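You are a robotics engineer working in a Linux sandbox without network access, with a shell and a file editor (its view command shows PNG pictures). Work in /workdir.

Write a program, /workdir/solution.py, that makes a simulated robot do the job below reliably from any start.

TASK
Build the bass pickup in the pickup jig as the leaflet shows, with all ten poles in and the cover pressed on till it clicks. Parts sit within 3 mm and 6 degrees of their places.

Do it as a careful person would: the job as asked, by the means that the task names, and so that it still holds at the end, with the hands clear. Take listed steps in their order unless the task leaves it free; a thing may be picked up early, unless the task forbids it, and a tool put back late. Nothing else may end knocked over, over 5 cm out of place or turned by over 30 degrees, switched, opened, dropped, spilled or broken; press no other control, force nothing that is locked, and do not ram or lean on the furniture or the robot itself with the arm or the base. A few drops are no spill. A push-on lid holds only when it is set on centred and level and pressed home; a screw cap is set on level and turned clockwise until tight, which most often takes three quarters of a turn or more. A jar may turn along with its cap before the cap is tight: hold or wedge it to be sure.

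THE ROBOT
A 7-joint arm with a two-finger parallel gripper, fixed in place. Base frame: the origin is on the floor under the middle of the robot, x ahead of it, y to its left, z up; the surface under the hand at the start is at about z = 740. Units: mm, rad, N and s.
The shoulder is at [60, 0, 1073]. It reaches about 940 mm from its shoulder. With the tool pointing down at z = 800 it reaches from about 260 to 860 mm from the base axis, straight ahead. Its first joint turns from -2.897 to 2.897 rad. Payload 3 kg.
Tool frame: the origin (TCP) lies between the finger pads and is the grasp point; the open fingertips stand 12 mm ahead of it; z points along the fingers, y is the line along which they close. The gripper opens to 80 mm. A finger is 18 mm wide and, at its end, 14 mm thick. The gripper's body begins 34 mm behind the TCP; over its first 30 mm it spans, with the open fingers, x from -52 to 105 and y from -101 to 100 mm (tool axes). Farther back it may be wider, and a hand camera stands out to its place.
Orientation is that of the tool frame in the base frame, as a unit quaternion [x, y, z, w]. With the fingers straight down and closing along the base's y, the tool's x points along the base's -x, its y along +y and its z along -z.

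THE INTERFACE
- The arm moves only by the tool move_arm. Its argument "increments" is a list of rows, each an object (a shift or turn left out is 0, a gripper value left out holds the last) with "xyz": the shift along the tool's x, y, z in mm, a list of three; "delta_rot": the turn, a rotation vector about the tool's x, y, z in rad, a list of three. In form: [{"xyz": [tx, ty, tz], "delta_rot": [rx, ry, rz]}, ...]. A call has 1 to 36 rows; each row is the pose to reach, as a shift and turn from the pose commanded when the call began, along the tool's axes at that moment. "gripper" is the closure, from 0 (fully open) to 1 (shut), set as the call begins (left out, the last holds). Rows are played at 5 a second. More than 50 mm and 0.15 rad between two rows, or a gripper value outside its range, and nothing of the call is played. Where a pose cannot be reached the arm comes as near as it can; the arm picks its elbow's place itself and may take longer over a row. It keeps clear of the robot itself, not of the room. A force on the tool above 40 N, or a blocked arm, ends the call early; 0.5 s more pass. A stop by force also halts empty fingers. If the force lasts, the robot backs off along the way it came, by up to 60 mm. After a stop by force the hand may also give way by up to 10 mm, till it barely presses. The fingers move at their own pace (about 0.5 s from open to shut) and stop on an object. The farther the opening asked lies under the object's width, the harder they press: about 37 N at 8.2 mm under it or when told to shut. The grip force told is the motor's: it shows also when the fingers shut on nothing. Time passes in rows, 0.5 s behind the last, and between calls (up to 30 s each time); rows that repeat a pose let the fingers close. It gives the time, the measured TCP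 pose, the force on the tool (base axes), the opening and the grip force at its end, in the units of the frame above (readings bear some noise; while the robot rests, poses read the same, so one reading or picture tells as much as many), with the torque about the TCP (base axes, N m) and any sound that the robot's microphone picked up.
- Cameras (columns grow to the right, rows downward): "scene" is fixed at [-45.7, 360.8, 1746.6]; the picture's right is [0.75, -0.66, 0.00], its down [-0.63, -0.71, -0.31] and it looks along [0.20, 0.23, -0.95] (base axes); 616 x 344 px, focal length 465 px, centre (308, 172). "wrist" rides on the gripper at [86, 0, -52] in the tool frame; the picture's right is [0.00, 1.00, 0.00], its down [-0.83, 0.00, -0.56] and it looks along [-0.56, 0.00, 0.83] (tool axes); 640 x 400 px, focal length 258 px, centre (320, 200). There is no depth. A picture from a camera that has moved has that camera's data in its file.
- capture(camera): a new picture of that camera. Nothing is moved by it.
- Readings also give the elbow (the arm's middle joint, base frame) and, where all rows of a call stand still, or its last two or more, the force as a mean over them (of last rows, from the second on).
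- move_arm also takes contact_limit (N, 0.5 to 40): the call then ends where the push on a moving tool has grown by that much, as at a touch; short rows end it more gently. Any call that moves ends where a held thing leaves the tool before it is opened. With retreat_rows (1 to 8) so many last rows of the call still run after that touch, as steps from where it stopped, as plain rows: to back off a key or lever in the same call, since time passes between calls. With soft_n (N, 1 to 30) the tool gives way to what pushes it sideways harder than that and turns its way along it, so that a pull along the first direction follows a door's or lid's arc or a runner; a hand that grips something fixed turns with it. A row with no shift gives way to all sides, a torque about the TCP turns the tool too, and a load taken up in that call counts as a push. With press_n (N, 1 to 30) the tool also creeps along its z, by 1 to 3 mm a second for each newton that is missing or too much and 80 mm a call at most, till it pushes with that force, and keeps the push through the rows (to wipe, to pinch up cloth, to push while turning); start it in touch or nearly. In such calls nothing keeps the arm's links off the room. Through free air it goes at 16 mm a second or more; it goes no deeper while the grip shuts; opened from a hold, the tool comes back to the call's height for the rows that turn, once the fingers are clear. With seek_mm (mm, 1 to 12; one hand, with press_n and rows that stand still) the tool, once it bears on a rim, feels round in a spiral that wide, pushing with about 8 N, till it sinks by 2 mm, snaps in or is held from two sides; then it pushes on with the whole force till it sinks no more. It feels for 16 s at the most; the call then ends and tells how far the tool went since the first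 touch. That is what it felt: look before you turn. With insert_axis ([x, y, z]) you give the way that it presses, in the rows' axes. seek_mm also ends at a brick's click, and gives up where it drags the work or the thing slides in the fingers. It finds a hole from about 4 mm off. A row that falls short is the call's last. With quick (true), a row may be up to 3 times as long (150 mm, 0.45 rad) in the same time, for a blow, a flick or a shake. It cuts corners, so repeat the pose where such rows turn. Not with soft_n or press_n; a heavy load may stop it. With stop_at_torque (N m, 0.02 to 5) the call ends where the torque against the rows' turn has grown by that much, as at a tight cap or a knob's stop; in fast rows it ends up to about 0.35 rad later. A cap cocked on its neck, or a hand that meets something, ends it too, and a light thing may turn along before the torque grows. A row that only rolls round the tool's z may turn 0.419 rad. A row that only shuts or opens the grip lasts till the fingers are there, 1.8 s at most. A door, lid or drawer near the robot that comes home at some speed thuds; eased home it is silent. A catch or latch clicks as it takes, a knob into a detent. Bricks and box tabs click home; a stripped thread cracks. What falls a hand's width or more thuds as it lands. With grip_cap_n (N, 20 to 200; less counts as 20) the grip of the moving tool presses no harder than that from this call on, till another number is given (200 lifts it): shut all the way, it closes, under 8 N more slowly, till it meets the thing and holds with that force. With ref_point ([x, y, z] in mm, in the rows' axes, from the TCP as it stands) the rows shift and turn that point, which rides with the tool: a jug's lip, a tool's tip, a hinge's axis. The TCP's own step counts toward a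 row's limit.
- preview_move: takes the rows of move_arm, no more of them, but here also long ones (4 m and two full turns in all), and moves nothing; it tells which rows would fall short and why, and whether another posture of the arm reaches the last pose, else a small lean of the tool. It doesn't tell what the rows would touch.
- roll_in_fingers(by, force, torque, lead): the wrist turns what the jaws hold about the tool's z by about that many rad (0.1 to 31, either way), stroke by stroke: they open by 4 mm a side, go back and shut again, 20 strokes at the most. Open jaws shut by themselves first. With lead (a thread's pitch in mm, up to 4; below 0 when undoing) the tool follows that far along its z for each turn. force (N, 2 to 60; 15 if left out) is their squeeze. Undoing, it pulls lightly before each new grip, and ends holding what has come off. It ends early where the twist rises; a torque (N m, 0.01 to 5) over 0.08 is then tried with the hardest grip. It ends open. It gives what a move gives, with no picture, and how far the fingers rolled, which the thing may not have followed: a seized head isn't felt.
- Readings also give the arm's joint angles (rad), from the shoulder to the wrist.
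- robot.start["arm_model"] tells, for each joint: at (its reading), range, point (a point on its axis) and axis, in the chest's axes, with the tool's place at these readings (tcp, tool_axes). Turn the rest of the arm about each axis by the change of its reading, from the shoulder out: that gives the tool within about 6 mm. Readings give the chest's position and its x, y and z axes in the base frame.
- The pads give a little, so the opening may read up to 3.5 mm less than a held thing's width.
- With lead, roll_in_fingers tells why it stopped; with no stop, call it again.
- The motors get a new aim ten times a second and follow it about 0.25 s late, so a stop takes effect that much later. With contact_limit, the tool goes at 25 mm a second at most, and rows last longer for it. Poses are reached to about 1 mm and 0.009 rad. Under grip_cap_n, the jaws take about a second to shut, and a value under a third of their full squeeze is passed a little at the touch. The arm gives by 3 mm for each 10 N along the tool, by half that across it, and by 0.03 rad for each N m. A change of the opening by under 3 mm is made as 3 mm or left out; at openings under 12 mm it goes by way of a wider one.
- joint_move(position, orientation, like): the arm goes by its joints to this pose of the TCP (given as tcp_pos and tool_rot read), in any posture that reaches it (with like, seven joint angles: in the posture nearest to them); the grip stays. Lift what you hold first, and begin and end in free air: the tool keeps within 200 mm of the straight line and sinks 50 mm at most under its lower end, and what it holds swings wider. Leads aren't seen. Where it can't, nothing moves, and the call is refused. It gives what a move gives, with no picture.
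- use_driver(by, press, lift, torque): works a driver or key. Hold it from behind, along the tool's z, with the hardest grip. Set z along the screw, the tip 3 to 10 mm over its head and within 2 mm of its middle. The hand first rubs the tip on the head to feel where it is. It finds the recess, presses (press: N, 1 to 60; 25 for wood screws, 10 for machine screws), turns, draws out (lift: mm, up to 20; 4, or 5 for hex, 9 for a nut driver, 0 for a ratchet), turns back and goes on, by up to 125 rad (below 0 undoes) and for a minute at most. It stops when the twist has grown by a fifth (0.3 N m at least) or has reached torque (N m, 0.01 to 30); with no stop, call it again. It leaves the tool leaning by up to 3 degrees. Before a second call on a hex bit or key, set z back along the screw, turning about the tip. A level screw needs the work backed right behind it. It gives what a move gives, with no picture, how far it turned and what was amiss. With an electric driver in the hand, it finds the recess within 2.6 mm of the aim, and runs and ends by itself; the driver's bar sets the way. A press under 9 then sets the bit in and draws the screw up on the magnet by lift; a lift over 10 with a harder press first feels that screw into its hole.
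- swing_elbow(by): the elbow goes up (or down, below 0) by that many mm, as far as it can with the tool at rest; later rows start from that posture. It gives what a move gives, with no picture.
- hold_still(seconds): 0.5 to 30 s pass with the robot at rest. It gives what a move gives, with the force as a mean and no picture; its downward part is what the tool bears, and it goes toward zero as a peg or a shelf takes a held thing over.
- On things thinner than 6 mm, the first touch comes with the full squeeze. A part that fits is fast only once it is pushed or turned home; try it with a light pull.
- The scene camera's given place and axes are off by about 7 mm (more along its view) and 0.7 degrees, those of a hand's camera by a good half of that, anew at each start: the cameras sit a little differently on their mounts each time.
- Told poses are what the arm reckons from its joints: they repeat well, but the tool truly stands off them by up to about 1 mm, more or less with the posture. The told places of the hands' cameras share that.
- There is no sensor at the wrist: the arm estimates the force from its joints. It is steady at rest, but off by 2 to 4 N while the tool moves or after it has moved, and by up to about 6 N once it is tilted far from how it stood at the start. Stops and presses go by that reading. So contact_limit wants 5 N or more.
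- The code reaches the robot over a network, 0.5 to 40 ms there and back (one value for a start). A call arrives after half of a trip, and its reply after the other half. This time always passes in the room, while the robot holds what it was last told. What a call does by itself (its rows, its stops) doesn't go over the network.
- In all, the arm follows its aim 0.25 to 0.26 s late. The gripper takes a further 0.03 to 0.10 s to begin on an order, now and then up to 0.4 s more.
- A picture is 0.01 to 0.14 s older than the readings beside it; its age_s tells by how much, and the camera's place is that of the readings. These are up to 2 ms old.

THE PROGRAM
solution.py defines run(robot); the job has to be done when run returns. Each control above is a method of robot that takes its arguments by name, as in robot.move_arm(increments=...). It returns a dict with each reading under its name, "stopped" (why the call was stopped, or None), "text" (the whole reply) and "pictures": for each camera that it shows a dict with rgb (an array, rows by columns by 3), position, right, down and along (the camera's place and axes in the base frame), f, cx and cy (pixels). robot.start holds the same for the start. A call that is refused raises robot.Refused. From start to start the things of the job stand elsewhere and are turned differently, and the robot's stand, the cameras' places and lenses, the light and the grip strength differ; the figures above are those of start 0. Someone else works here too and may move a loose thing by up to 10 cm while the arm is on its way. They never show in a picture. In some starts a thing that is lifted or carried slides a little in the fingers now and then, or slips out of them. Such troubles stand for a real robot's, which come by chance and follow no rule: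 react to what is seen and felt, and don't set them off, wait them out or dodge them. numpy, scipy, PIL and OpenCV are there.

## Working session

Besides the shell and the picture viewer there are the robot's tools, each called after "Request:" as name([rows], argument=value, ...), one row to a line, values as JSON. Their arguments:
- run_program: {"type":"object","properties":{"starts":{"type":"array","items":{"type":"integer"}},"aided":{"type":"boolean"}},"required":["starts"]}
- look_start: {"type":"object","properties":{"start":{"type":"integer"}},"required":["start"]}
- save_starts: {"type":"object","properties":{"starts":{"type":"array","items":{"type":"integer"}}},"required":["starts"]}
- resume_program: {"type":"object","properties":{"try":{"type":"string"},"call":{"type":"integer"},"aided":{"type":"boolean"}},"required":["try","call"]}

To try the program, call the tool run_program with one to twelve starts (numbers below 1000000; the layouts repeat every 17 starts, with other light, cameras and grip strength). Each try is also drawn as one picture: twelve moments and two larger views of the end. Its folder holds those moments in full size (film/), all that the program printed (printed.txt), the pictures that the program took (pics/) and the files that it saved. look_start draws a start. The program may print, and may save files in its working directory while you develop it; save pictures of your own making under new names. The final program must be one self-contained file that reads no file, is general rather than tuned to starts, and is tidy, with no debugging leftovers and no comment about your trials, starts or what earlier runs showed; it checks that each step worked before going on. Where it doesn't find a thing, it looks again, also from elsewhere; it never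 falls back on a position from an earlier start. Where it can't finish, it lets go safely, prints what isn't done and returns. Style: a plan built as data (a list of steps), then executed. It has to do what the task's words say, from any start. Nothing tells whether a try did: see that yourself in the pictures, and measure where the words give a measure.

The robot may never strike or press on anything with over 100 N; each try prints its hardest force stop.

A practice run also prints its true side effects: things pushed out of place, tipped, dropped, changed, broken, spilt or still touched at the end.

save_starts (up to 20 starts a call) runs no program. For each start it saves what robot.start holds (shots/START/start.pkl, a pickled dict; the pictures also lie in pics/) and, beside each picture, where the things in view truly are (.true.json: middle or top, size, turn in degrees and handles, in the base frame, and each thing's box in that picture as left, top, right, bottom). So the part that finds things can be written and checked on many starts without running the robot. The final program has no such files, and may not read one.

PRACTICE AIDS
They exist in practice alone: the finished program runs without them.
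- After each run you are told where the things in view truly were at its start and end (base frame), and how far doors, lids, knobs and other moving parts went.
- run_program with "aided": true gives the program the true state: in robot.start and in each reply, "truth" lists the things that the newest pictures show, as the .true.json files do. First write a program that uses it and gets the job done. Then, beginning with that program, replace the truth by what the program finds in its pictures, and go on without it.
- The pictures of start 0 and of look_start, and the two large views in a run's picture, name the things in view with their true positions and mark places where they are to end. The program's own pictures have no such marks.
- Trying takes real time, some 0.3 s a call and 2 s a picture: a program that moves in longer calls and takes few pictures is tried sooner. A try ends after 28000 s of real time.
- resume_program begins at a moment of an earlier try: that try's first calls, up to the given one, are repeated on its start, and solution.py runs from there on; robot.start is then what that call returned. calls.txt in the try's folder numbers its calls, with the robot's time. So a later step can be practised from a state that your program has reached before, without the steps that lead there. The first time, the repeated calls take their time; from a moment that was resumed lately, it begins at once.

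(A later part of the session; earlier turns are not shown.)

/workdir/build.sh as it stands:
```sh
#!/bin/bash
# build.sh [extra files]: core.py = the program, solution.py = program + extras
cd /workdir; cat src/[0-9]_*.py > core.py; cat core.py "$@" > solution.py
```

Request:
run_program(starts=[549,519,536,73,557,561], aided=true)

```text
start 549: the program ran to its end; ended at 22 s after 15 calls; force stops 0; side effects: none; picture: runs/040_start549/film.png
truly, at the start (base frame, mm): green baseplate middle [-20.0, 737.0, 758.0], turned 2.0 degrees; wound bass coil middle [-150.0, 784.0, 747.0], turned 171.0 degrees; wound bass coil middle [-143.0, 660.0, 747.0], turned -95.0 degrees; pole piece middle [10.0, 793.0, 750.0], turned 172.0 degrees; pole piece middle [299.0, 543.0, 750.0], turned -159.0 degrees; pole piece middle [23.0, 514.0, 750.0], turned -49.0 degrees; pole piece middle [71.0, 546.0, 750.0], turned 26.0 degrees; pole piece middle [338.0, 532.0, 750.0], turned 90.0 degrees; pole piece middle [203.0, 787.0, 750.0], turned -170.0 degrees; pole piece middle [-32.0, 525.0, 750.0], turned -106.0 degrees; pole piece middle [61.0, 668.0, 750.0], turned 67.0 degrees; black bass cover middle [110.0, 754.0, 749.0], turned -1.0 degrees
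truly, at the end (base frame, mm): green baseplate middle [-20.0, 737.0, 758.0], turned 2.0 degrees; wound bass coil middle [-150.0, 784.0, 747.0], turned 171.0 degrees; wound bass coil middle [-143.0, 660.0, 747.0], turned -95.0 degrees; pole piece middle [10.0, 793.0, 750.0], turned 172.0 degrees; pole piece middle [299.0, 543.0, 750.0], turned -159.0 degrees; pole piece middle [23.0, 514.0, 750.0], turned -49.0 degrees; pole piece middle [71.0, 546.0, 750.0], turned 26.0 degrees; pole piece middle [260.0, 756.0, 750.0], turned -153.0 degrees; pole piece middle [338.0, 532.0, 750.0], turned 90.0 degrees; pole piece middle [203.0, 787.0, 750.0], turned -170.0 degrees; pole piece middle [-32.0, 525.0, 750.0], turned -106.0 degrees; pole piece middle [151.0, 555.0, 750.0], turned -169.0 degrees; pole piece middle [61.0, 668.0, 750.0], turned 67.0 degrees; black bass cover middle [110.0, 754.0, 749.0], turned -1.0 degrees; baseplate rest middle [-20.0, 737.0, 747.0], turned 2.0 degrees; drilled pole block middle [237.0, 669.0, 749.0], turned -10.0 degrees
test ends [ 1.14  0.33  0.5   1.68 -0.14  1.45  0.1 ]
The pickup is built and its cover has clicked.

start 519: the program ran to its end; ended at 21 s after 15 calls; force stops 0; side effects: none; picture: runs/040_start519/film.png
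truly, at the start (base frame, mm): green baseplate middle [151.0, 750.0, 758.0], turned -11.0 degrees; wound bass coil middle [-41.0, 543.0, 747.0], turned 84.0 degrees; wound bass coil middle [-206.0, 624.0, 747.0], turned -58.0 degrees; pole piece middle [370.0, 722.0, 750.0], turned -54.0 degrees; pole piece middle [9.0, 611.0, 750.0], turned -53.0 degrees; pole piece middle [28.0, 661.0, 750.0], turned -127.0 degrees; pole piece middle [191.0, 502.0, 750.0], turned -146.0 degrees; pole piece middle [371.0, 524.0, 750.0], turned 147.0 degrees; pole piece middle [304.0, 745.0, 750.0], turned -19.0 degrees; pole piece middle [16.0, 534.0, 750.0], turned -82.0 degrees; pole piece middle [210.0, 549.0, 750.0], turned 45.0 degrees; black bass cover middle [93.0, 444.0, 749.0], turned 4.0 degrees
truly, at the end (base frame, mm): green baseplate middle [151.0, 750.0, 758.0], turned -11.0 degrees; wound bass coil middle [-41.0, 543.0, 747.0], turned 84.0 degrees; wound bass coil middle [-206.0, 624.0, 747.0], turned -58.0 degrees; pole piece middle [370.0, 722.0, 750.0], turned -54.0 degrees; pole piece middle [388.0, 614.0, 750.0], turned -89.0 degrees; pole piece middle [9.0, 611.0, 750.0], turned -53.0 degrees; pole piece middle [28.0, 661.0, 750.0], turned -127.0 degrees; pole piece middle [191.0, 502.0, 750.0], turned -146.0 degrees; pole piece middle [371.0, 524.0, 750.0], turned 147.0 degrees; pole piece middle [223.0, 600.0, 750.0], turned 163.0 degrees; pole piece middle [304.0, 745.0, 750.0], turned -19.0 degrees; pole piece middle [16.0, 534.0, 750.0], turned -82.0 degrees; pole piece middle [210.0, 549.0, 750.0], turned 45.0 degrees; black bass cover middle [93.0, 444.0, 749.0], turned 4.0 degrees; baseplate rest middle [151.0, 750.0, 747.0], turned -11.0 degrees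; drilled pole block middle [280.0, 630.0, 749.0], turned 0.0 degrees
test ends [ 1.22  0.28  0.3   1.7  -0.07  1.43  0.06]
The pickup is built and its cover has clicked.

start 536: the program ran to its end; ended at 19 s after 15 calls; force stops 0; side effects: none; picture: runs/040_start536/film.png
truly, at the start (base frame, mm): green baseplate middle [152.0, 750.0, 758.0], turned -11.0 degrees; wound bass coil middle [-41.0, 543.0, 747.0], turned 84.0 degrees; wound bass coil middle [-206.0, 624.0, 747.0], turned -59.0 degrees; pole piece middle [9.0, 611.0, 750.0], turned -53.0 degrees; pole piece middle [28.0, 661.0, 750.0], turned -127.0 degrees; pole piece middle [191.0, 502.0, 750.0], turned -146.0 degrees; pole piece middle [371.0, 524.0, 750.0], turned 147.0 degrees; pole piece middle [223.0, 600.0, 750.0], turned 163.0 degrees; pole piece middle [304.0, 745.0, 750.0], turned -19.0 degrees; pole piece middle [16.0, 534.0, 750.0], turned -82.0 degrees; pole piece middle [210.0, 549.0, 750.0], turned 45.0 degrees; black bass cover middle [94.0, 444.0, 749.0], turned 4.0 degrees
truly, at the end (base frame, mm): green baseplate middle [152.0, 750.0, 758.0], turned -11.0 degrees; wound bass coil middle [-41.0, 543.0, 747.0], turned 84.0 degrees; wound bass coil middle [-206.0, 624.0, 747.0], turned -59.0 degrees; pole piece middle [370.0, 722.0, 750.0], turned -54.0 degrees; pole piece middle [388.0, 614.0, 750.0], turned -89.0 degrees; pole piece middle [9.0, 611.0, 750.0], turned -53.0 degrees; pole piece middle [28.0, 661.0, 750.0], turned -127.0 degrees; pole piece middle [191.0, 502.0, 750.0], turned -146.0 degrees; pole piece middle [371.0, 524.0, 750.0], turned 147.0 degrees; pole piece middle [223.0, 600.0, 750.0], turned 163.0 degrees; pole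 piece middle [304.0, 745.0, 750.0], turned -19.0 degrees; pole piece middle [16.0, 534.0, 750.0], turned -82.0 degrees; pole piece middle [210.0, 549.0, 750.0], turned 45.0 degrees; black bass cover middle [94.0, 444.0, 749.0], turned 4.0 degrees; baseplate rest middle [152.0, 750.0, 747.0], turned -11.0 degrees; drilled pole block middle [280.0, 630.0, 749.0], turned 0.0 degrees
test ends [ 1.22  0.29  0.31  1.69 -0.08  1.43  0.05]
The pickup is built and its cover has clicked.

start 73: the program ran to its end; ended at 22 s after 15 calls; force stops 0; side effects: none; picture: runs/040_start73/film.png
truly, at the start (base frame, mm): green baseplate middle [-20.0, 737.0, 758.0], turned 2.0 degrees; wound bass coil middle [-150.0, 784.0, 747.0], turned 171.0 degrees; wound bass coil middle [-143.0, 660.0, 747.0], turned -95.0 degrees; pole piece middle [10.0, 793.0, 750.0], turned 172.0 degrees; pole piece middle [299.0, 543.0, 750.0], turned -159.0 degrees; pole piece middle [23.0, 514.0, 750.0], turned -49.0 degrees; pole piece middle [71.0, 546.0, 750.0], turned 26.0 degrees; pole piece middle [338.0, 532.0, 750.0], turned 90.0 degrees; pole piece middle [203.0, 787.0, 750.0], turned -170.0 degrees; pole piece middle [-32.0, 525.0, 750.0], turned -106.0 degrees; pole piece middle [151.0, 555.0, 750.0], turned -169.0 degrees; pole piece middle [61.0, 668.0, 750.0], turned 67.0 degrees; black bass cover middle [110.0, 754.0, 749.0], turned -1.0 degrees
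truly, at the end (base frame, mm): green baseplate middle [-20.0, 737.0, 758.0], turned 2.0 degrees; wound bass coil middle [-150.0, 784.0, 747.0], turned 171.0 degrees; wound bass coil middle [-143.0, 660.0, 747.0], turned -95.0 degrees; pole piece middle [10.0, 793.0, 750.0], turned 172.0 degrees; pole piece middle [299.0, 543.0, 750.0], turned -159.0 degrees; pole piece middle [23.0, 514.0, 750.0], turned -49.0 degrees; pole piece middle [71.0, 546.0, 750.0], turned 26.0 degrees; pole piece middle [260.0, 756.0, 750.0], turned -153.0 degrees; pole piece middle [338.0, 532.0, 750.0], turned 90.0 degrees; pole piece middle [203.0, 787.0, 750.0], turned -170.0 degrees; pole piece middle [-32.0, 525.0, 750.0], turned -106.0 degrees; pole piece middle [151.0, 555.0, 750.0], turned -169.0 degrees; pole piece middle [61.0, 668.0, 750.0], turned 67.0 degrees; black bass cover middle [110.0, 754.0, 749.0], turned -1.0 degrees; baseplate rest middle [-20.0, 737.0, 747.0], turned 2.0 degrees; drilled pole block middle [237.0, 669.0, 749.0], turned -10.0 degrees
test ends [ 1.25  0.27  0.37  1.72 -0.09  1.42  0.07]
The pickup is built and its cover has clicked.

start 557: the program ran to its end; ended at 19 s after 15 calls; force stops 0; side effects: none; picture: runs/040_start557/film.png
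truly, at the start (base frame, mm): green baseplate middle [75.0, 725.0, 758.0], turned 0.0 degrees; wound bass coil middle [124.0, 483.0, 747.0], turned 168.0 degrees; wound bass coil middle [-53.0, 735.0, 747.0], turned -19.0 degrees; pole piece middle [374.0, 514.0, 750.0], turned 93.0 degrees; pole piece middle [272.0, 687.0, 750.0], turned -44.0 degrees; pole piece middle [317.0, 539.0, 750.0], turned 84.0 degrees; pole piece middle [365.0, 478.0, 750.0], turned 2.0 degrees; pole piece middle [236.0, 467.0, 750.0], turned -76.0 degrees; pole piece middle [284.0, 771.0, 750.0], turned -138.0 degrees; black bass cover middle [199.0, 718.0, 749.0], turned 151.0 degrees
truly, at the end (base frame, mm): green baseplate middle [75.0, 725.0, 758.0], turned 0.0 degrees; wound bass coil middle [124.0, 483.0, 747.0], turned 168.0 degrees; wound bass coil middle [-53.0, 735.0, 747.0], turned -19.0 degrees; pole piece middle [404.0, 739.0, 750.0], turned 102.0 degrees; pole piece middle [366.0, 728.0, 750.0], turned 39.0 degrees; pole piece middle [374.0, 514.0, 750.0], turned 93.0 degrees; pole piece middle [272.0, 687.0, 750.0], turned -44.0 degrees; pole piece middle [317.0, 539.0, 750.0], turned 84.0 degrees; pole piece middle [418.0, 766.0, 750.0], turned 114.0 degrees; pole piece middle [365.0, 478.0, 750.0], turned 2.0 degrees; pole piece middle [236.0, 467.0, 750.0], turned -76.0 degrees; pole piece middle [284.0, 771.0, 750.0], turned -138.0 degrees; pole piece middle [407.0, 644.0, 750.0], turned 90.0 degrees; black bass cover middle [199.0, 718.0, 749.0], turned 151.0 degrees; baseplate rest middle [75.0, 725.0, 747.0], turned 0.0 degrees; drilled pole block middle [330.0, 630.0, 749.0], turned 0.0 degrees
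test ends [ 1.21  0.36  0.27  1.59 -0.08  1.47  0.05]
The pickup is built and its cover has clicked.

start 561: the program ran to its end; ended at 20 s after 15 calls; force stops 0; side effects: none; picture: runs/040_start561/film.png
truly, at the start (base frame, mm): green baseplate middle [44.0, 745.0, 758.0], turned 11.0 degrees; wound bass coil middle [-93.0, 620.0, 747.0], turned -169.0 degrees; wound bass coil middle [44.0, 496.0, 747.0], turned 131.0 degrees; pole piece middle [197.0, 590.0, 750.0], turned -144.0 degrees; pole piece middle [175.0, 777.0, 750.0], turned 4.0 degrees; pole piece middle [204.0, 795.0, 750.0], turned -154.0 degrees; pole piece middle [2.0, 589.0, 750.0], turned -165.0 degrees; pole piece middle [180.0, 542.0, 750.0], turned 141.0 degrees; pole piece middle [370.0, 518.0, 750.0], turned -46.0 degrees; pole piece middle [221.0, 490.0, 750.0], turned -42.0 degrees; pole piece middle [285.0, 531.0, 750.0], turned -153.0 degrees; pole piece middle [228.0, 616.0, 750.0], turned -14.0 degrees; black bass cover middle [362.0, 767.0, 749.0], turned 176.0 degrees
truly, at the end (base frame, mm): green baseplate middle [44.0, 745.0, 758.0], turned 11.0 degrees; wound bass coil middle [-93.0, 620.0, 747.0], turned -169.0 degrees; wound bass coil middle [44.0, 496.0, 747.0], turned 131.0 degrees; pole piece middle [197.0, 590.0, 750.0], turned -144.0 degrees; pole piece middle [175.0, 777.0, 750.0], turned 4.0 degrees; pole piece middle [204.0, 795.0, 750.0], turned -154.0 degrees; pole piece middle [2.0, 589.0, 750.0], turned -165.0 degrees; pole piece middle [180.0, 542.0, 750.0], turned 141.0 degrees; pole piece middle [370.0, 518.0, 750.0], turned -46.0 degrees; pole piece middle [221.0, 490.0, 750.0], turned -42.0 degrees; pole piece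 middle [285.0, 531.0, 750.0], turned -153.0 degrees; pole piece middle [228.0, 616.0, 750.0], turned -14.0 degrees; pole piece middle [371.0, 660.0, 750.0], turned -103.0 degrees; black bass cover middle [362.0, 767.0, 749.0], turned 176.0 degrees; baseplate rest middle [44.0, 745.0, 747.0], turned 11.0 degrees; drilled pole block middle [280.0, 630.0, 749.0], turned 0.0 degrees
test ends [ 1.23  0.3   0.32  1.68 -0.09  1.44  0.06]
The pickup is built and its cover has clicked.
```

```bash
cd /workdir; for d in $(ls -d runs/* | tail -6); do echo == $d; grep -h "JM\|MEETS\|PRINT\|body\|blocked" $d/log.txt | grep -v "is built" | cut -c10-110; done
```

```text
== runs/040_start519
  JM [ 1.03 -0.72  1.05  2.38  0.65  1.24  1.61] [-208.3, 346.8, 1069.7] None
  JM [ 1.13 -0.72  1.05  2.38  0.65  1.25  1.61] [-242.0, 318.1, 1070.3] None
  JM [ 1.13 -0.71  1.06  1.59  0.64  1.25  1.62] [-469.9, 247.5, 1406.3] None
  JM [ 1.11 -0.71  1.06  0.78  0.65  1.25  1.61] [-512.1, -68.7, 1667.4] None
  JM [ 0.93 -0.36  0.55  0.67  0.39  1.4   1.59] [-117.6, 270.1, 1815.2] None
  JM [ 0.6  -0.02  0.28  0.64  0.02  1.48  1.6 ] [341.5, 355.4, 1724.5] None
  JM [ 0.59  0.04  0.31  1.32 -0.    1.18  0.81] [462.1, 498.8, 1425.9] None
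  JM [ 0.8   0.1   0.1   2.   -0.02  0.89  0.01] [435.6, 471.7, 1063.9] None
PRINT test ends [ 1.22  0.28  0.3   1.7  -0.07  1.43  0.06]
== runs/040_start536
  JM [ 1.05 -0.81  0.91  2.45  0.63  1.32  1.5 ] [-152.9, 340.0, 1090.6] None
  JM [ 1.05 -0.81  0.91  2.45  0.63  1.32  1.5 ] [-152.9, 340.0, 1090.6] None
  JM [ 1.1  -0.81  0.91  1.62  0.63  1.32  1.49] [-403.3, 273.1, 1435.8] None
  JM [ 1.15 -0.81  0.91  0.8   0.62  1.32  1.5 ] [-483.7, -91.6, 1672.1] None
  JM [ 0.95 -0.41  0.45  0.69  0.39  1.43  1.48] [-101.9, 242.6, 1819.9] None
  JM [ 0.65  0.03  0.27  0.55 -0.01  1.53  1.49] [342.4, 355.1, 1724.3] None
  JM [ 0.63  0.06  0.29  1.29 -0.01  1.2   0.75] [460.7, 505.4, 1427.7] None
  JM [ 0.79  0.1   0.11  2.   -0.02  0.9   0.01] [435.2, 471.9, 1064.1] None
PRINT test ends [ 1.22  0.29  0.31  1.69 -0.08  1.43  0.05]
== runs/040_start549
  JM [ 1.08 -0.86  1.14  2.33  0.79  1.35  1.73] [-285.0, 288.7, 1072.3] None
  JM [ 1.19 -0.84  1.14  2.33  0.77  1.34  1.74] [-312.2, 253.0, 1072.2] None
  JM [ 1.2  -0.83  1.14  1.56  0.76  1.34  1.75] [-536.5, 116.4, 1357.1] None
  JM [ 1.19 -0.82  1.18  0.78  0.73  1.34  1.75] [-554.4, -206.7, 1568.8] None
  JM [ 0.99 -0.42  0.58  0.68  0.42  1.43  1.73] [-181.7, 224.3, 1804.5] None
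  JM [ 0.62 -0.01  0.27  0.62  0.02  1.49  1.74] [341.8, 355.0, 1724.4] None
  JM [ 0.61  0.04  0.3   1.31 -0.01  1.2   0.88] [462.0, 500.3, 1426.2] None
  JM [ 0.76  0.1   0.14  2.01 -0.02  0.89  0.01] [434.4, 471.7, 1064.5] None
PRINT test ends [ 1.14  0.33  0.5   1.68 -0.14  1.45  0.1 ]
== runs/040_start557
  JM [ 1.06 -0.81  0.92  2.44  0.63  1.32  1.51] [-161.1, 336.2, 1089.9] None
  JM [ 1.06 -0.81  0.92  2.44  0.63  1.32  1.51] [-161.1, 336.2, 1089.9] None
  JM [ 1.11 -0.81  0.92  1.62  0.63  1.32  1.51] [-411.2, 265.2, 1432.2] None
  JM [ 1.16 -0.81  0.93  0.8   0.62  1.32  1.52] [-486.2, -99.9, 1667.5] None
  JM [ 0.97 -0.42  0.45  0.71  0.39  1.41  1.49] [-106.5, 242.8, 1818.1] None
  JM [ 0.64 -0.01  0.25  0.62  0.01  1.49  1.51] [343.5, 356.1, 1722.7] None
  JM [ 0.63  0.04  0.27  1.32 -0.    1.19  0.76] [463.3, 500.4, 1425.1] None
  JM [ 0.87  0.1   0.03  2.    0.    0.89 -0.  ] [435.3, 472.2, 1063.8] None
PRINT test ends [ 1.21  0.36  0.27  1.59 -0.08  1.47  0.05]
== runs/040_start561
  JM [ 1.04 -0.72  1.08  2.42  0.67  1.2   1.61] [-210.4, 339.7, 1050.3] None
  JM [ 1.04 -0.72  1.08  2.42  0.67  1.2   1.61] [-210.4, 339.7, 1050.3] None
  JM [ 1.08 -0.72  1.08  1.61  0.67  1.21  1.61] [-473.9, 263.8, 1395.0] None
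  JM [ 1.14 -0.72  1.09  0.8   0.66  1.2   1.61] [-522.8, -94.4, 1664.1] None
  JM [ 0.95 -0.37  0.54  0.7   0.41  1.36  1.58] [-128.9, 267.8, 1817.4] None
  JM [ 0.61 -0.    0.29  0.61  0.01  1.5   1.61] [341.8, 355.7, 1724.4] None
  JM [ 0.59  0.05  0.31  1.31 -0.    1.2   0.81] [462.4, 501.1, 1426.4] None
  JM [ 0.82  0.1   0.08  2.   -0.01  0.9  -0.  ] [434.3, 472.2, 1064.2] None
PRINT test ends [ 1.23  0.3   0.32  1.68 -0.09  1.44  0.06]
== runs/040_start73
  JM [ 1.2  -0.59  0.92  2.36  0.49  1.21  1.74] [-212.0, 344.2, 1089.9] None
  JM [ 1.29 -0.59  0.92  2.36  0.49  1.21  1.74] [-244.4, 316.5, 1089.8] None
  JM [ 1.29 -0.59  0.92  1.57  0.5   1.22  1.74] [-424.6, 266.0, 1458.1] None
  JM [ 1.28 -0.59  0.9   0.79  0.51  1.22  1.74] [-412.1, -21.9, 1754.2] None
  JM [ 1.02 -0.3   0.47  0.69  0.31  1.37  1.73] [-69.1, 300.2, 1815.5] None
  JM [0.69 0.   0.21 0.59 0.   1.51 1.75] [341.8, 354.5, 1724.4] None
  JM [ 0.67  0.05  0.24  1.29 -0.01  1.21  0.88] [461.4, 502.4, 1427.9] None
  JM [ 0.84  0.1   0.07  2.   -0.01  0.9   0.  ] [434.6, 471.9, 1064.7] None
PRINT test ends [ 1.25  0.27  0.37  1.72 -0.09  1.42  0.07]
```

```bash
cd /workdir; cat src/2_shapes.py src/3_vision.py; sed -n '80,200p' src/6_plan.py
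```

```text
# ---------------------------------------------------------------------------- the things

# An outline is a closed line on a thing or, if solid, the silhouette of a convex body. Its
# contrast weighs red, green and blue such that the inside is higher; None takes any edge.
Outline = namedtuple("Outline", "points solid contrast")


@dataclass(eq=False)
class Shape:
    """The origin is the middle of the underside (a pole's: its centre), x runs along the length.

    The paint is what the thing looks like from above: its top first, then what is drawn over or
    around it, in colours relative to the bench.
    """
    name: str
    half: tuple
    height: float
    body: np.ndarray
    outlines: list
    paint: list


LIGHT, DARK = (0.58, 0.58, 0.58), (-0.58, -0.58, -0.58)
GREEN, GREY, COPPER = (-1.3, 0.9, -0.1), (-1.0, -0.1, 1.35), (1.1, -0.8, -0.6)
POLE_RADIUS, POLE_LENGTH = 4.75, 20.0
HOLES = [17.5 * i for i in range(-2, 3)]
ROW = 11.25
CORNERS = list(product((-1, 1), repeat=2))


def displacement(shape, a, b):
    """How far a shape's points move at the most from one pose to another."""
    return np.linalg.norm(apply(a, shape.body) - apply(b, shape.body), axis=1).max()


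def make_jig():
    top = rectangle(85, 50, 16)
    screws = [circle(74 * i, 39 * j, 16.5, 3.7, 12) for i, j in CORNERS]
    stop = np.array([(60.6, 33.6, 21), (29.8, 33.6, 21), (29.8, 27.6, 21), (29.8, 25.6, 19), (52.6, 25.6, 19),
                     (52.6, 7.8, 19), (54.6, 7.8, 21), (60.6, 7.8, 21)])
    stops = [stop * [i, j, 1] for i, j in CORNERS]
    bevel = np.array([0, 0, 0.5])
    outlines = [Outline(top - bevel, False, None)] + [Outline(line - bevel, False, LIGHT) for line in stops]
    paint = [(top, (0.62, 0.5, 0.42))] + [(line, (1, 1.03, 1)) for line in stops]
    paint += [(line, (0.75, 0.85, 1.05)) for line in screws]
    return Shape("jig", (85, 50), 16, prism(top, 0), outlines, paint)


def make_block():
    top = rectangle(85, 45, 18, 3)
    holes = [circle(32 * i, 24 * j, 18, 5.2) for i in range(-2, 3) for j in (-1, 1)]
    outlines = [Outline(top, False, None)] + [Outline(line, False, DARK) for line in holes]
    paint = [(top, (0.8, 0.65, 0.47))] + [(line, (0.3, 0.22, 0.18)) for line in holes]
    return Shape("pole block", (85, 45), 18, prism(top, 0), outlines, paint)


def make_plate():
    top = rectangle(51.8, 24.8, 3, 3)
    body = prism(top, 0)
    return Shape("baseplate", (52, 25), 3, body, [Outline(body, True, GREEN)], [(top, (0.27, 0.58, 0.46))])


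def make_coil():
    top = rectangle(49, 10.85, 15, 8)
    holes = [circle(x, 0, 14.6, 4.9) for x in HOLES] + [circle(x, 0, 14.6, 1.85, 8) for x in (-45, 45)]
    outlines = [Outline(line, False, DARK) for line in holes] + [Outline(prism(top, 14), True, LIGHT)]
    shadow = np.vstack([top, top[:1], rectangle(52, 14, 15, 10), rectangle(52, 14, 15, 10)[:1]])
    paint = [(top, (1.08, 1.16, 1.16)), (shadow, (0.8, 0.68, 0.6))] + [(line, (0.3, 0.2, 0.17)) for line in holes]
    return Shape("coil", (49, 11), 15, prism(top, 0), outlines, paint)


def make_fallen_coil():
    """A coil that lies on its side, the winding facing up."""
    on_side = shift(0, 7.5, 11) @ turn("x", 90)
    body = apply(on_side, make_coil().body)
    rim = rectangle(48, 10.3, 1.3, 8)[:8]
    winding = apply(on_side, np.vstack([rim, rim[::-1] + [0, 0, 12.4]]))
    paint = [(winding, (0.95, 0.65, 0.48))]
    return Shape("coil", (49, 7.5), 22, body, [Outline(winding, False, COPPER), Outline(body, True, None)], paint)


def make_cover():
    top = rectangle(51.8, 24.8, 17, 3)
    body = prism(top, 0)
    return Shape("cover", (52, 25), 17, body, [Outline(body, True, DARK)], [(top, (0.24, 0.27, 0.34))])


def make_pole():
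    end = circle(0, 0, POLE_LENGTH / 2 - 0.6, POLE_RADIUS, 24)
    body = prism(end, 0.3 - POLE_LENGTH / 2)
    outlines = [Outline(end, False, GREY), Outline(body, True, None)]
    return Shape("pole", (POLE_RADIUS, POLE_RADIUS), POLE_LENGTH, body, outlines, [])


def stub(excess):
    """The outlines of what shows of a pole in a coil, if it sticks out by that much too far."""
    top = POLE_LENGTH / 2 + excess
    return [Outline(prism(circle(0, 0, top - 0.5, POLE_RADIUS, 24), 5), True, None),
            Outline(circle(0, 0, top, POLE_RADIUS - 0.35, 24), False, None)]


def make_bar(name, half_x, half_y, height):
    return Shape(name, (half_x, half_y), height, prism(rectangle(half_x, half_y, height), 0), [], [])


JIG, BLOCK, PLATE, COVER, POLE = make_jig(), make_block(), make_plate(), make_cover(), make_pole()
COIL, FALLEN_COIL = make_coil(), make_fallen_coil()
STOP = make_bar("jig stop", 15.5, 13, 21)
RAIL, TIE = make_bar("baseplate rest's rail", 5, 34, 14), make_bar("baseplate rest's tie", 31, 8, 4)

# The hand in the tool frame: convex pieces that hide the view, and points that must stay clear.
TIP, PAD = 12.3, 8.8
FINGER = [box((-9, 9), (0, 14), (-6, 11.5)),
          np.vstack([box((-9, 9), (6, 14), (-4,)), box((-12, 12), (13, 26), (-22, -40))])]
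FINGER_POINTS = np.vstack([box(np.linspace(-PAD, PAD, 4), (0, 7, 14), (TIP, 4, -4)),
                           box((-10.5, 0, 10.5), (10, 20), (-13,)), box((-12, 0, 12), (13, 26), (-22, -32))])
HAND_POINTS = np.array([(x, y, z) for x, z, half_y in (
    (-35, -34, 101), (-18, -34, 101), (0, -34, 101), (18, -34, 101), (35, -34, 101), (-52, -45, 101), (52, -45, 101),
    (-53, -64, 101), (-55, -82, 101), (-55, -100, 101), (-60, -125, 70), (-60, -160, 70), (-70, -220, 70),
    (70, -48, 55), (88, -53, 55), (105, -57.5, 55), (113, -75, 55), (113, -95, 55), (70, -220, 70))
    for y in np.linspace(-half_y, half_y, 13)])
NOMINAL_EYE = shift(86.4, 0, -52.6) @ turn("y", -34.215) @ turn("z", 90)


def on_both_fingers(points, opening):
    return [(points + [0, opening / 2, 0]) * [1, side, 1] for side in (-1, 1)]


# ---------------------------------------------------------------------------- seeing

def camera_pose(data):
    pose = shift(*data["position"])
    pose[:3, :3] = Rotation.from_matrix(np.array([data["right"], data["down"], data["along"]]).T).as_matrix()
    return pose


def tones(rgb):
    """Lightness, redness and yellowness on a log scale: other light only adds a constant."""
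    mix = np.array([[1 / 3, 3, 0], [1 / 3, -3, 3], [1 / 3, 0, -3]], np.float32)
    return np.log(np.asarray(rgb, np.float32) + 10) @ mix


def disc(radius):
    return cv2.getStructuringElement(cv2.MORPH_ELLIPSE, (2 * round(radius) + 1,) * 2)


class Picture:
    """A picture and where it was taken from; a wrist picture also knows the tool's pose."""

    def __init__(self, data, tcp=None, opening=None, eye=NOMINAL_EYE):
        self.rgb = cv2.GaussianBlur(data["rgb"].astype(np.float32), (0, 0), 0.6)
        self.focal, self.centre = data["f"], np.array([data["cx"], data["cy"]]) - 0.5
        self.tool, self.eye, self.opening, self.fingers = camera_pose(data), np.eye(4), opening, []
        if tcp is not None:
            self.tool, self.eye = self.tool @ inv(NOMINAL_EYE), eye
            self.tool[:3, 3] = tcp
            self.fingers = [apply(self.tool, part) for piece in FINGER for part in on_both_fingers(piece, opening)]

    @property
    def camera(self):
        return self.tool @ self.eye

    def pixels(self, in_camera):
        return in_camera[..., :2] / np.maximum(in_camera[..., 2:], 1) * self.focal + self.centre

    def project(self, points):
        return self.pixels(apply(inv(self.camera), points))

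    def open_view(self, bodies=()):
        """A mask of the pixels that are neither at the border nor hidden by fingers or these bodies."""
        mask = np.zeros(self.rgb.shape[:2], np.uint8)
        mask[1:-1, 1:-1] = 1
        for body in bodies:
            corners = np.clip(self.project(body), -4000, 4000).round().astype(np.int32)
            cv2.fillConvexPoly(mask, cv2.convexHull(corners), 0)
        return cv2.erode(mask, np.ones((5, 5), np.uint8))

    def sample(self, image, pixels):
        pixels = np.clip(pixels, -9, 9000).astype(np.float32)
        return cv2.remap(image, pixels[..., 0], pixels[..., 1], cv2.INTER_LINEAR)

    def detail(self, points, bodies=()):
        """Pixels per square mm of a level surface at these points; 0 where they don't show."""
        shown = self.sample(self.open_view(self.fingers + list(bodies)), self.project(points))
        ray = self.camera[:3, 3] - points
        return (shown * ray[..., 2] * self.focal ** 2 / np.linalg.norm(ray, axis=2) ** 3).astype(np.float32)


class Grid:
    """A level rectangle of cells about a pose, on which pictures are laid out as seen from above."""

    def __init__(self, pose, half_x, half_y, cell):
        self.pose, self.cell = pose, cell
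        self.xs, self.ys = np.arange(-half_x, half_x + 0.1, cell), np.arange(-half_y, half_y + 0.1, cell)

    def points(self, z):
        x, y = np.meshgrid(self.xs, self.ys)
        return apply(self.pose, np.dstack([x, y, np.full(x.shape, z)]))

    def at(self, column, row):
        return self.pose @ shift(self.xs[0] + column * self.cell, self.ys[0] + row * self.cell)

    def lay(self, picture, z, bodies=()):
        """The picture's tones at height z over the grid, and how well it shows each cell."""
        points = self.points(z)
        return tones(picture.sample(picture.rgb, picture.project(points))), picture.detail(points, bodies)

    def cells(self, points):
        return (apply(inv(self.pose), points)[..., :2] - [self.xs[0], self.ys[0]]) / self.cell

    def footprint(self, bodies, margin):
        mask = np.zeros((len(self.ys), len(self.xs)), np.uint8)
        for body in bodies:
            cv2.fillConvexPoly(mask, cv2.convexHull(self.cells(body).round().astype(np.int32)), 1)
        return cv2.dilate(mask, disc(margin / self.cell))

    def mosaic(self, pictures, z, bodies=()):
        layers = [self.lay(picture, z, bodies) for picture in pictures]
        total = sum(weight ** 2 for _, weight in layers)
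        image = sum(layer * weight[..., None] ** 2 for layer, weight in layers) / (total[..., None] + 1e-12)
        if (total > 0).any():
            image[total == 0] = np.median(image[total > 0], axis=0)
        return image


def match(shape, pictures, grid, count=1, z=0.0):
    """The likeliest places on the grid for a shape lying at height z, as (score, pose)."""
    image = grid.mosaic(pictures, z + shape.height)
    half = np.ceil((np.array(shape.half) + 8) / grid.cell).astype(int)
    fine = np.ones((*(8 * half[::-1] + 4), 3), np.float32)
    for line, colour in shape.paint:
        cv2.fillPoly(fine, [((line[:, :2] / grid.cell + half + 0.5) * 4 - 0.5).round().astype(np.int32)], colour)
    template = cv2.resize(tones(fine * 170), tuple(2 * half + 1), interpolation=cv2.INTER_AREA)
    rows, columns = image.shape[:2]
    side = int(np.hypot(rows, columns))
    best, best_yaw = np.full((rows, columns), -1, np.float32), np.zeros((rows, columns))
    grain = np.random.default_rng(0).normal(0, 0.08, (side, side, 3)).astype(np.float32)
    for yaw in range(0, 180, 4):
        warp = cv2.getRotationMatrix2D((columns / 2, rows / 2), yaw, 1)
        warp[:, 2] += (side - columns) / 2, (side - rows) / 2
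        turned = cv2.warpAffine(image, warp, (side, side), borderMode=cv2.BORDER_REPLICATE) + grain
        score = cv2.matchTemplate(turned, template, cv2.TM_CCOEFF_NORMED)
        warp[:, 2] -= half
        score = cv2.warpAffine(score, warp, (columns, rows), flags=cv2.INTER_LINEAR | cv2.WARP_INVERSE_MAP)
        best_yaw[score > best] = yaw
        best = np.maximum(best, score)
    found = []
    for _ in range(count):
        row, column = np.unravel_index(best.argmax(), best.shape)
        found.append((float(best[row, column]), grid.at(column, row) @ shift(z=z) @ turn("z", best_yaw[row, column])))
        cv2.circle(best, (int(column), int(row)), int(1.8 * shape.half[1] / grid.cell), -1, -1)
    return found


Edges = namedtuple("Edges", "points pixels normals found shown")


def trace(picture, outlines, to_camera, view, radius):
    """Looks across each outline, up to radius pixels to both sides, for the edge that it makes."""
    points, normals, contrasts = [], [], []
    for outline in outlines:
        line = outline.points
        pixels = picture.pixels(apply(to_camera, line))
        if outline.solid:
            hull = cv2.convexHull(pixels.astype(np.float32), returnPoints=False)[:, 0]
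            line, pixels = line[hull], pixels[hull]
        step = np.roll(pixels, -1, axis=0) - pixels
        length = np.linalg.norm(step, axis=1) + 1e-9
        ends = np.cumsum(length)
        count = int(np.clip(ends[-1] / 2.5, 8, 200))
        along = (np.arange(count) + 0.5) * ends[-1] / count
        side = np.searchsorted(ends, along)
        rest = ((ends[side] - along) / length[side])[:, None]
        outward = np.sign(cv2.contourArea(pixels.astype(np.float32), True)) * np.array([1, -1])
        points.append(rest * line[side] + (1 - rest) * line[(side + 1) % len(line)])
        normals.append((step / length[:, None])[side, ::-1] * outward)
        contrasts.append(np.tile(outline.contrast or (0, 0, 0), (count, 1)))
    points, normals, contrasts = np.vstack(points), np.vstack(normals), np.vstack(contrasts)
    pixels = picture.pixels(apply(to_camera, points))
    offsets = np.arange(-radius - 1.5, radius + 1.51, 0.5)
    across = pixels[:, None] + offsets[:, None] * normals[:, None]
    tangents = (normals[:, ::-1] * [1, -1])[:, None]
    colours = sum(picture.sample(picture.rgb, across + k * tangents) for k in (-1, 0, 1)) / 3
    steps, offsets = colours[:, :-4] - colours[:, 4:], offsets[2:-2]
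    any_edge = np.linalg.norm(steps + 2 * (steps - steps.mean(axis=2, keepdims=True)), axis=2)
    strength = np.where(contrasts.any(axis=1)[:, None], np.einsum("nkc,nc->nk", steps, contrasts), any_edge)
    before, here, after = strength[:, :-2], strength[:, 1:-1], strength[:, 2:]
    peaks = np.where((here >= before) & (here > after), here, 0) * np.exp(-0.7 * (offsets[1:-1] / radius) ** 2)
    pick = np.arange(len(points)), peaks.argmax(axis=1)
    before, here, after = before[pick], here[pick], after[pick]
    offset = offsets[pick[1] + 1] + 0.25 * (before - after) / np.minimum(before - 2 * here + after, -1e-6)
    shown = picture.sample(view, pixels[None])[0] > 0
    found = shown & (peaks[pick] > 0) & (here > 5 + 0.05 * colours.mean(axis=(1, 2)))
    return Edges(points, pixels + np.where(found, offset, 0)[:, None] * normals, normals, found, shown)


def fit(sights, spread, radii):
    """Finds the changes, each within about its spread, that lay outlines on the pictures' edges.

    A sight is (picture, outlines, view mask, function from the changes to the outlines' pose in the
    camera). Gives the changes and, for each sight, the share and count of shown points that fit.
    """
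    spread = np.array(spread, float)
    free = np.flatnonzero(spread)
    change = np.zeros(len(spread))

    def misses(x):
        return [((picture.pixels(apply(place(x), e.points)) - e.pixels) * e.normals).sum(axis=1)[e.found]
                for (picture, _, _, place), e in zip(sights, edges)]

    for radius in radii:
        edges = [trace(picture, outlines, place(change), view, radius) for picture, outlines, view, place in sights]
        miss = np.concatenate(misses(change))
        slope = np.array([np.concatenate(misses(change + 1e-3 * np.eye(len(spread))[i])) - miss for i in free]).T * 1e3
        step = np.zeros(len(free))
        for scale in (radius, radius / 2, radius / 3, radius / 4, radius / 4):
            weight = 1 / (1 + ((miss + slope @ step) / scale) ** 2) ** 2 / (radius / 2) ** 2
            normal = slope.T @ (slope * weight[:, None]) + np.diag(spread[free] ** -2)
            step = -np.linalg.solve(normal, slope.T @ (weight * miss) + change[free] / spread[free] ** 2)
        change[free] += step
    counts = [(np.sum(np.abs(miss) < 0.6 * radii[-1]), e.shown.sum()) for miss, e in zip(misses(change), edges)]
    return change, [(good / max(shown, 1), shown) for good, shown in counts]


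def by_share(measured):
    return measured[1]


def measure(outlines, guess, pictures, spread, hidden=(), radii=(8, 5, 3, 2, 2)):
    """A thing's pose near a guess, and the share of its shown outline that bears it out.

    Of several pictures the three with the best view count, and each may be a little out of place.
    """
    def sight(index, picture):
        start = inv(picture.camera) @ guess
        view = picture.open_view(picture.fingers + list(hidden))
        return picture, outlines, view, lambda x: start @ shift(*x[6 + 3 * index:9 + 3 * index]) @ nudge(x)

    pictures = sorted(pictures, key=lambda picture: -picture.detail(apply(guess, outlines[-1].points)[None]).sum())[:3]
    slack = [0.7 * (len(pictures) > 1)] * 3 * len(pictures)
    change, quality = fit([sight(*item) for item in enumerate(pictures)], [*spread, *slack], radii)
    shown = sum(count for _, count in quality)
    return guess @ nudge(change), sum(share * count for share, count in quality) / max(shown, 16)


        if between_pads(pose, 1.5).all():
            yield from (Option(cost + 1, pose, opening, POLE_LENGTH, True) for opening in (33, 26))
        for skew in (0, 12, -12, 24, -24):
            spot = middle + apply(turn("z", yaw), [offset, 0, 0])
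            pose = low_on(tips_at(spot, yaw + skew, pitch, roll, offset), thing, lift)
            if between_pads(pose, -0.5).sum() > 1:
                yield from (Option(cost + abs(skew) / 6, pose, opening, 2 * POLE_RADIUS, True)
                            for opening in (22, 15 + abs(skew) / 5))


def low_on(pose, pole, lift=0.0):
    """The pose at the height where the fingertips just clear what a pole lies on, or by lift mm more."""
    return raised(pose, pole.pose[2, 3] - POLE_RADIUS + 0.8 + lift - fingers_at(pose, 12)[:, 2].min())


def tightness(bench, option, without=()):
    """A cost for coming near things with the hand; infinite if it would touch."""
    hand = apply(option.pose, HAND_POINTS)
    fingers = bench.clearance(fingers_at(option.pose, option.opening), without)
    if fingers < 0.7:
        return np.inf
    body = min(bench.clearance(hand), 2 * (hand[:, 2].min() - bench.level))
    return max(3 / fingers - 0.4, 0) + max(12 / body - 0.6, 0) if body > 6 else np.inf


def ranked(options, further_cost):
    """The options that can be had, the cheapest first; further costs are reckoned only as needed."""
    queue = [(option.cost, index, False, option) for index, option in enumerate(options)]
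    heapq.heapify(queue)
    while queue:
        cost, index, complete, option = heapq.heappop(queue)
        if complete:
            yield option._replace(cost=cost)
        elif (effort := strain(option.pose)) < 1 and (more := further_cost(option)) < np.inf:
            heapq.heappush(queue, (cost + 2 * effort + more, index, True, option))
```

```bash
cd /workdir; ./build.sh; python -m pyflakes solution.py 2>&1 | head; python -c "import ast;ast.parse(open('solution.py').read())"; grep -n -i "truth\|open(\|pickle\|start [0-9]\|trial\|debug" solution.py; wc -l solution.py; md5sum solution.py; cp -r src src_040
```

```text
python3.13: No module named pyflakes
1537 solution.py
71ee12f94a8c4a9d37943a3aa14532fd  solution.py
```

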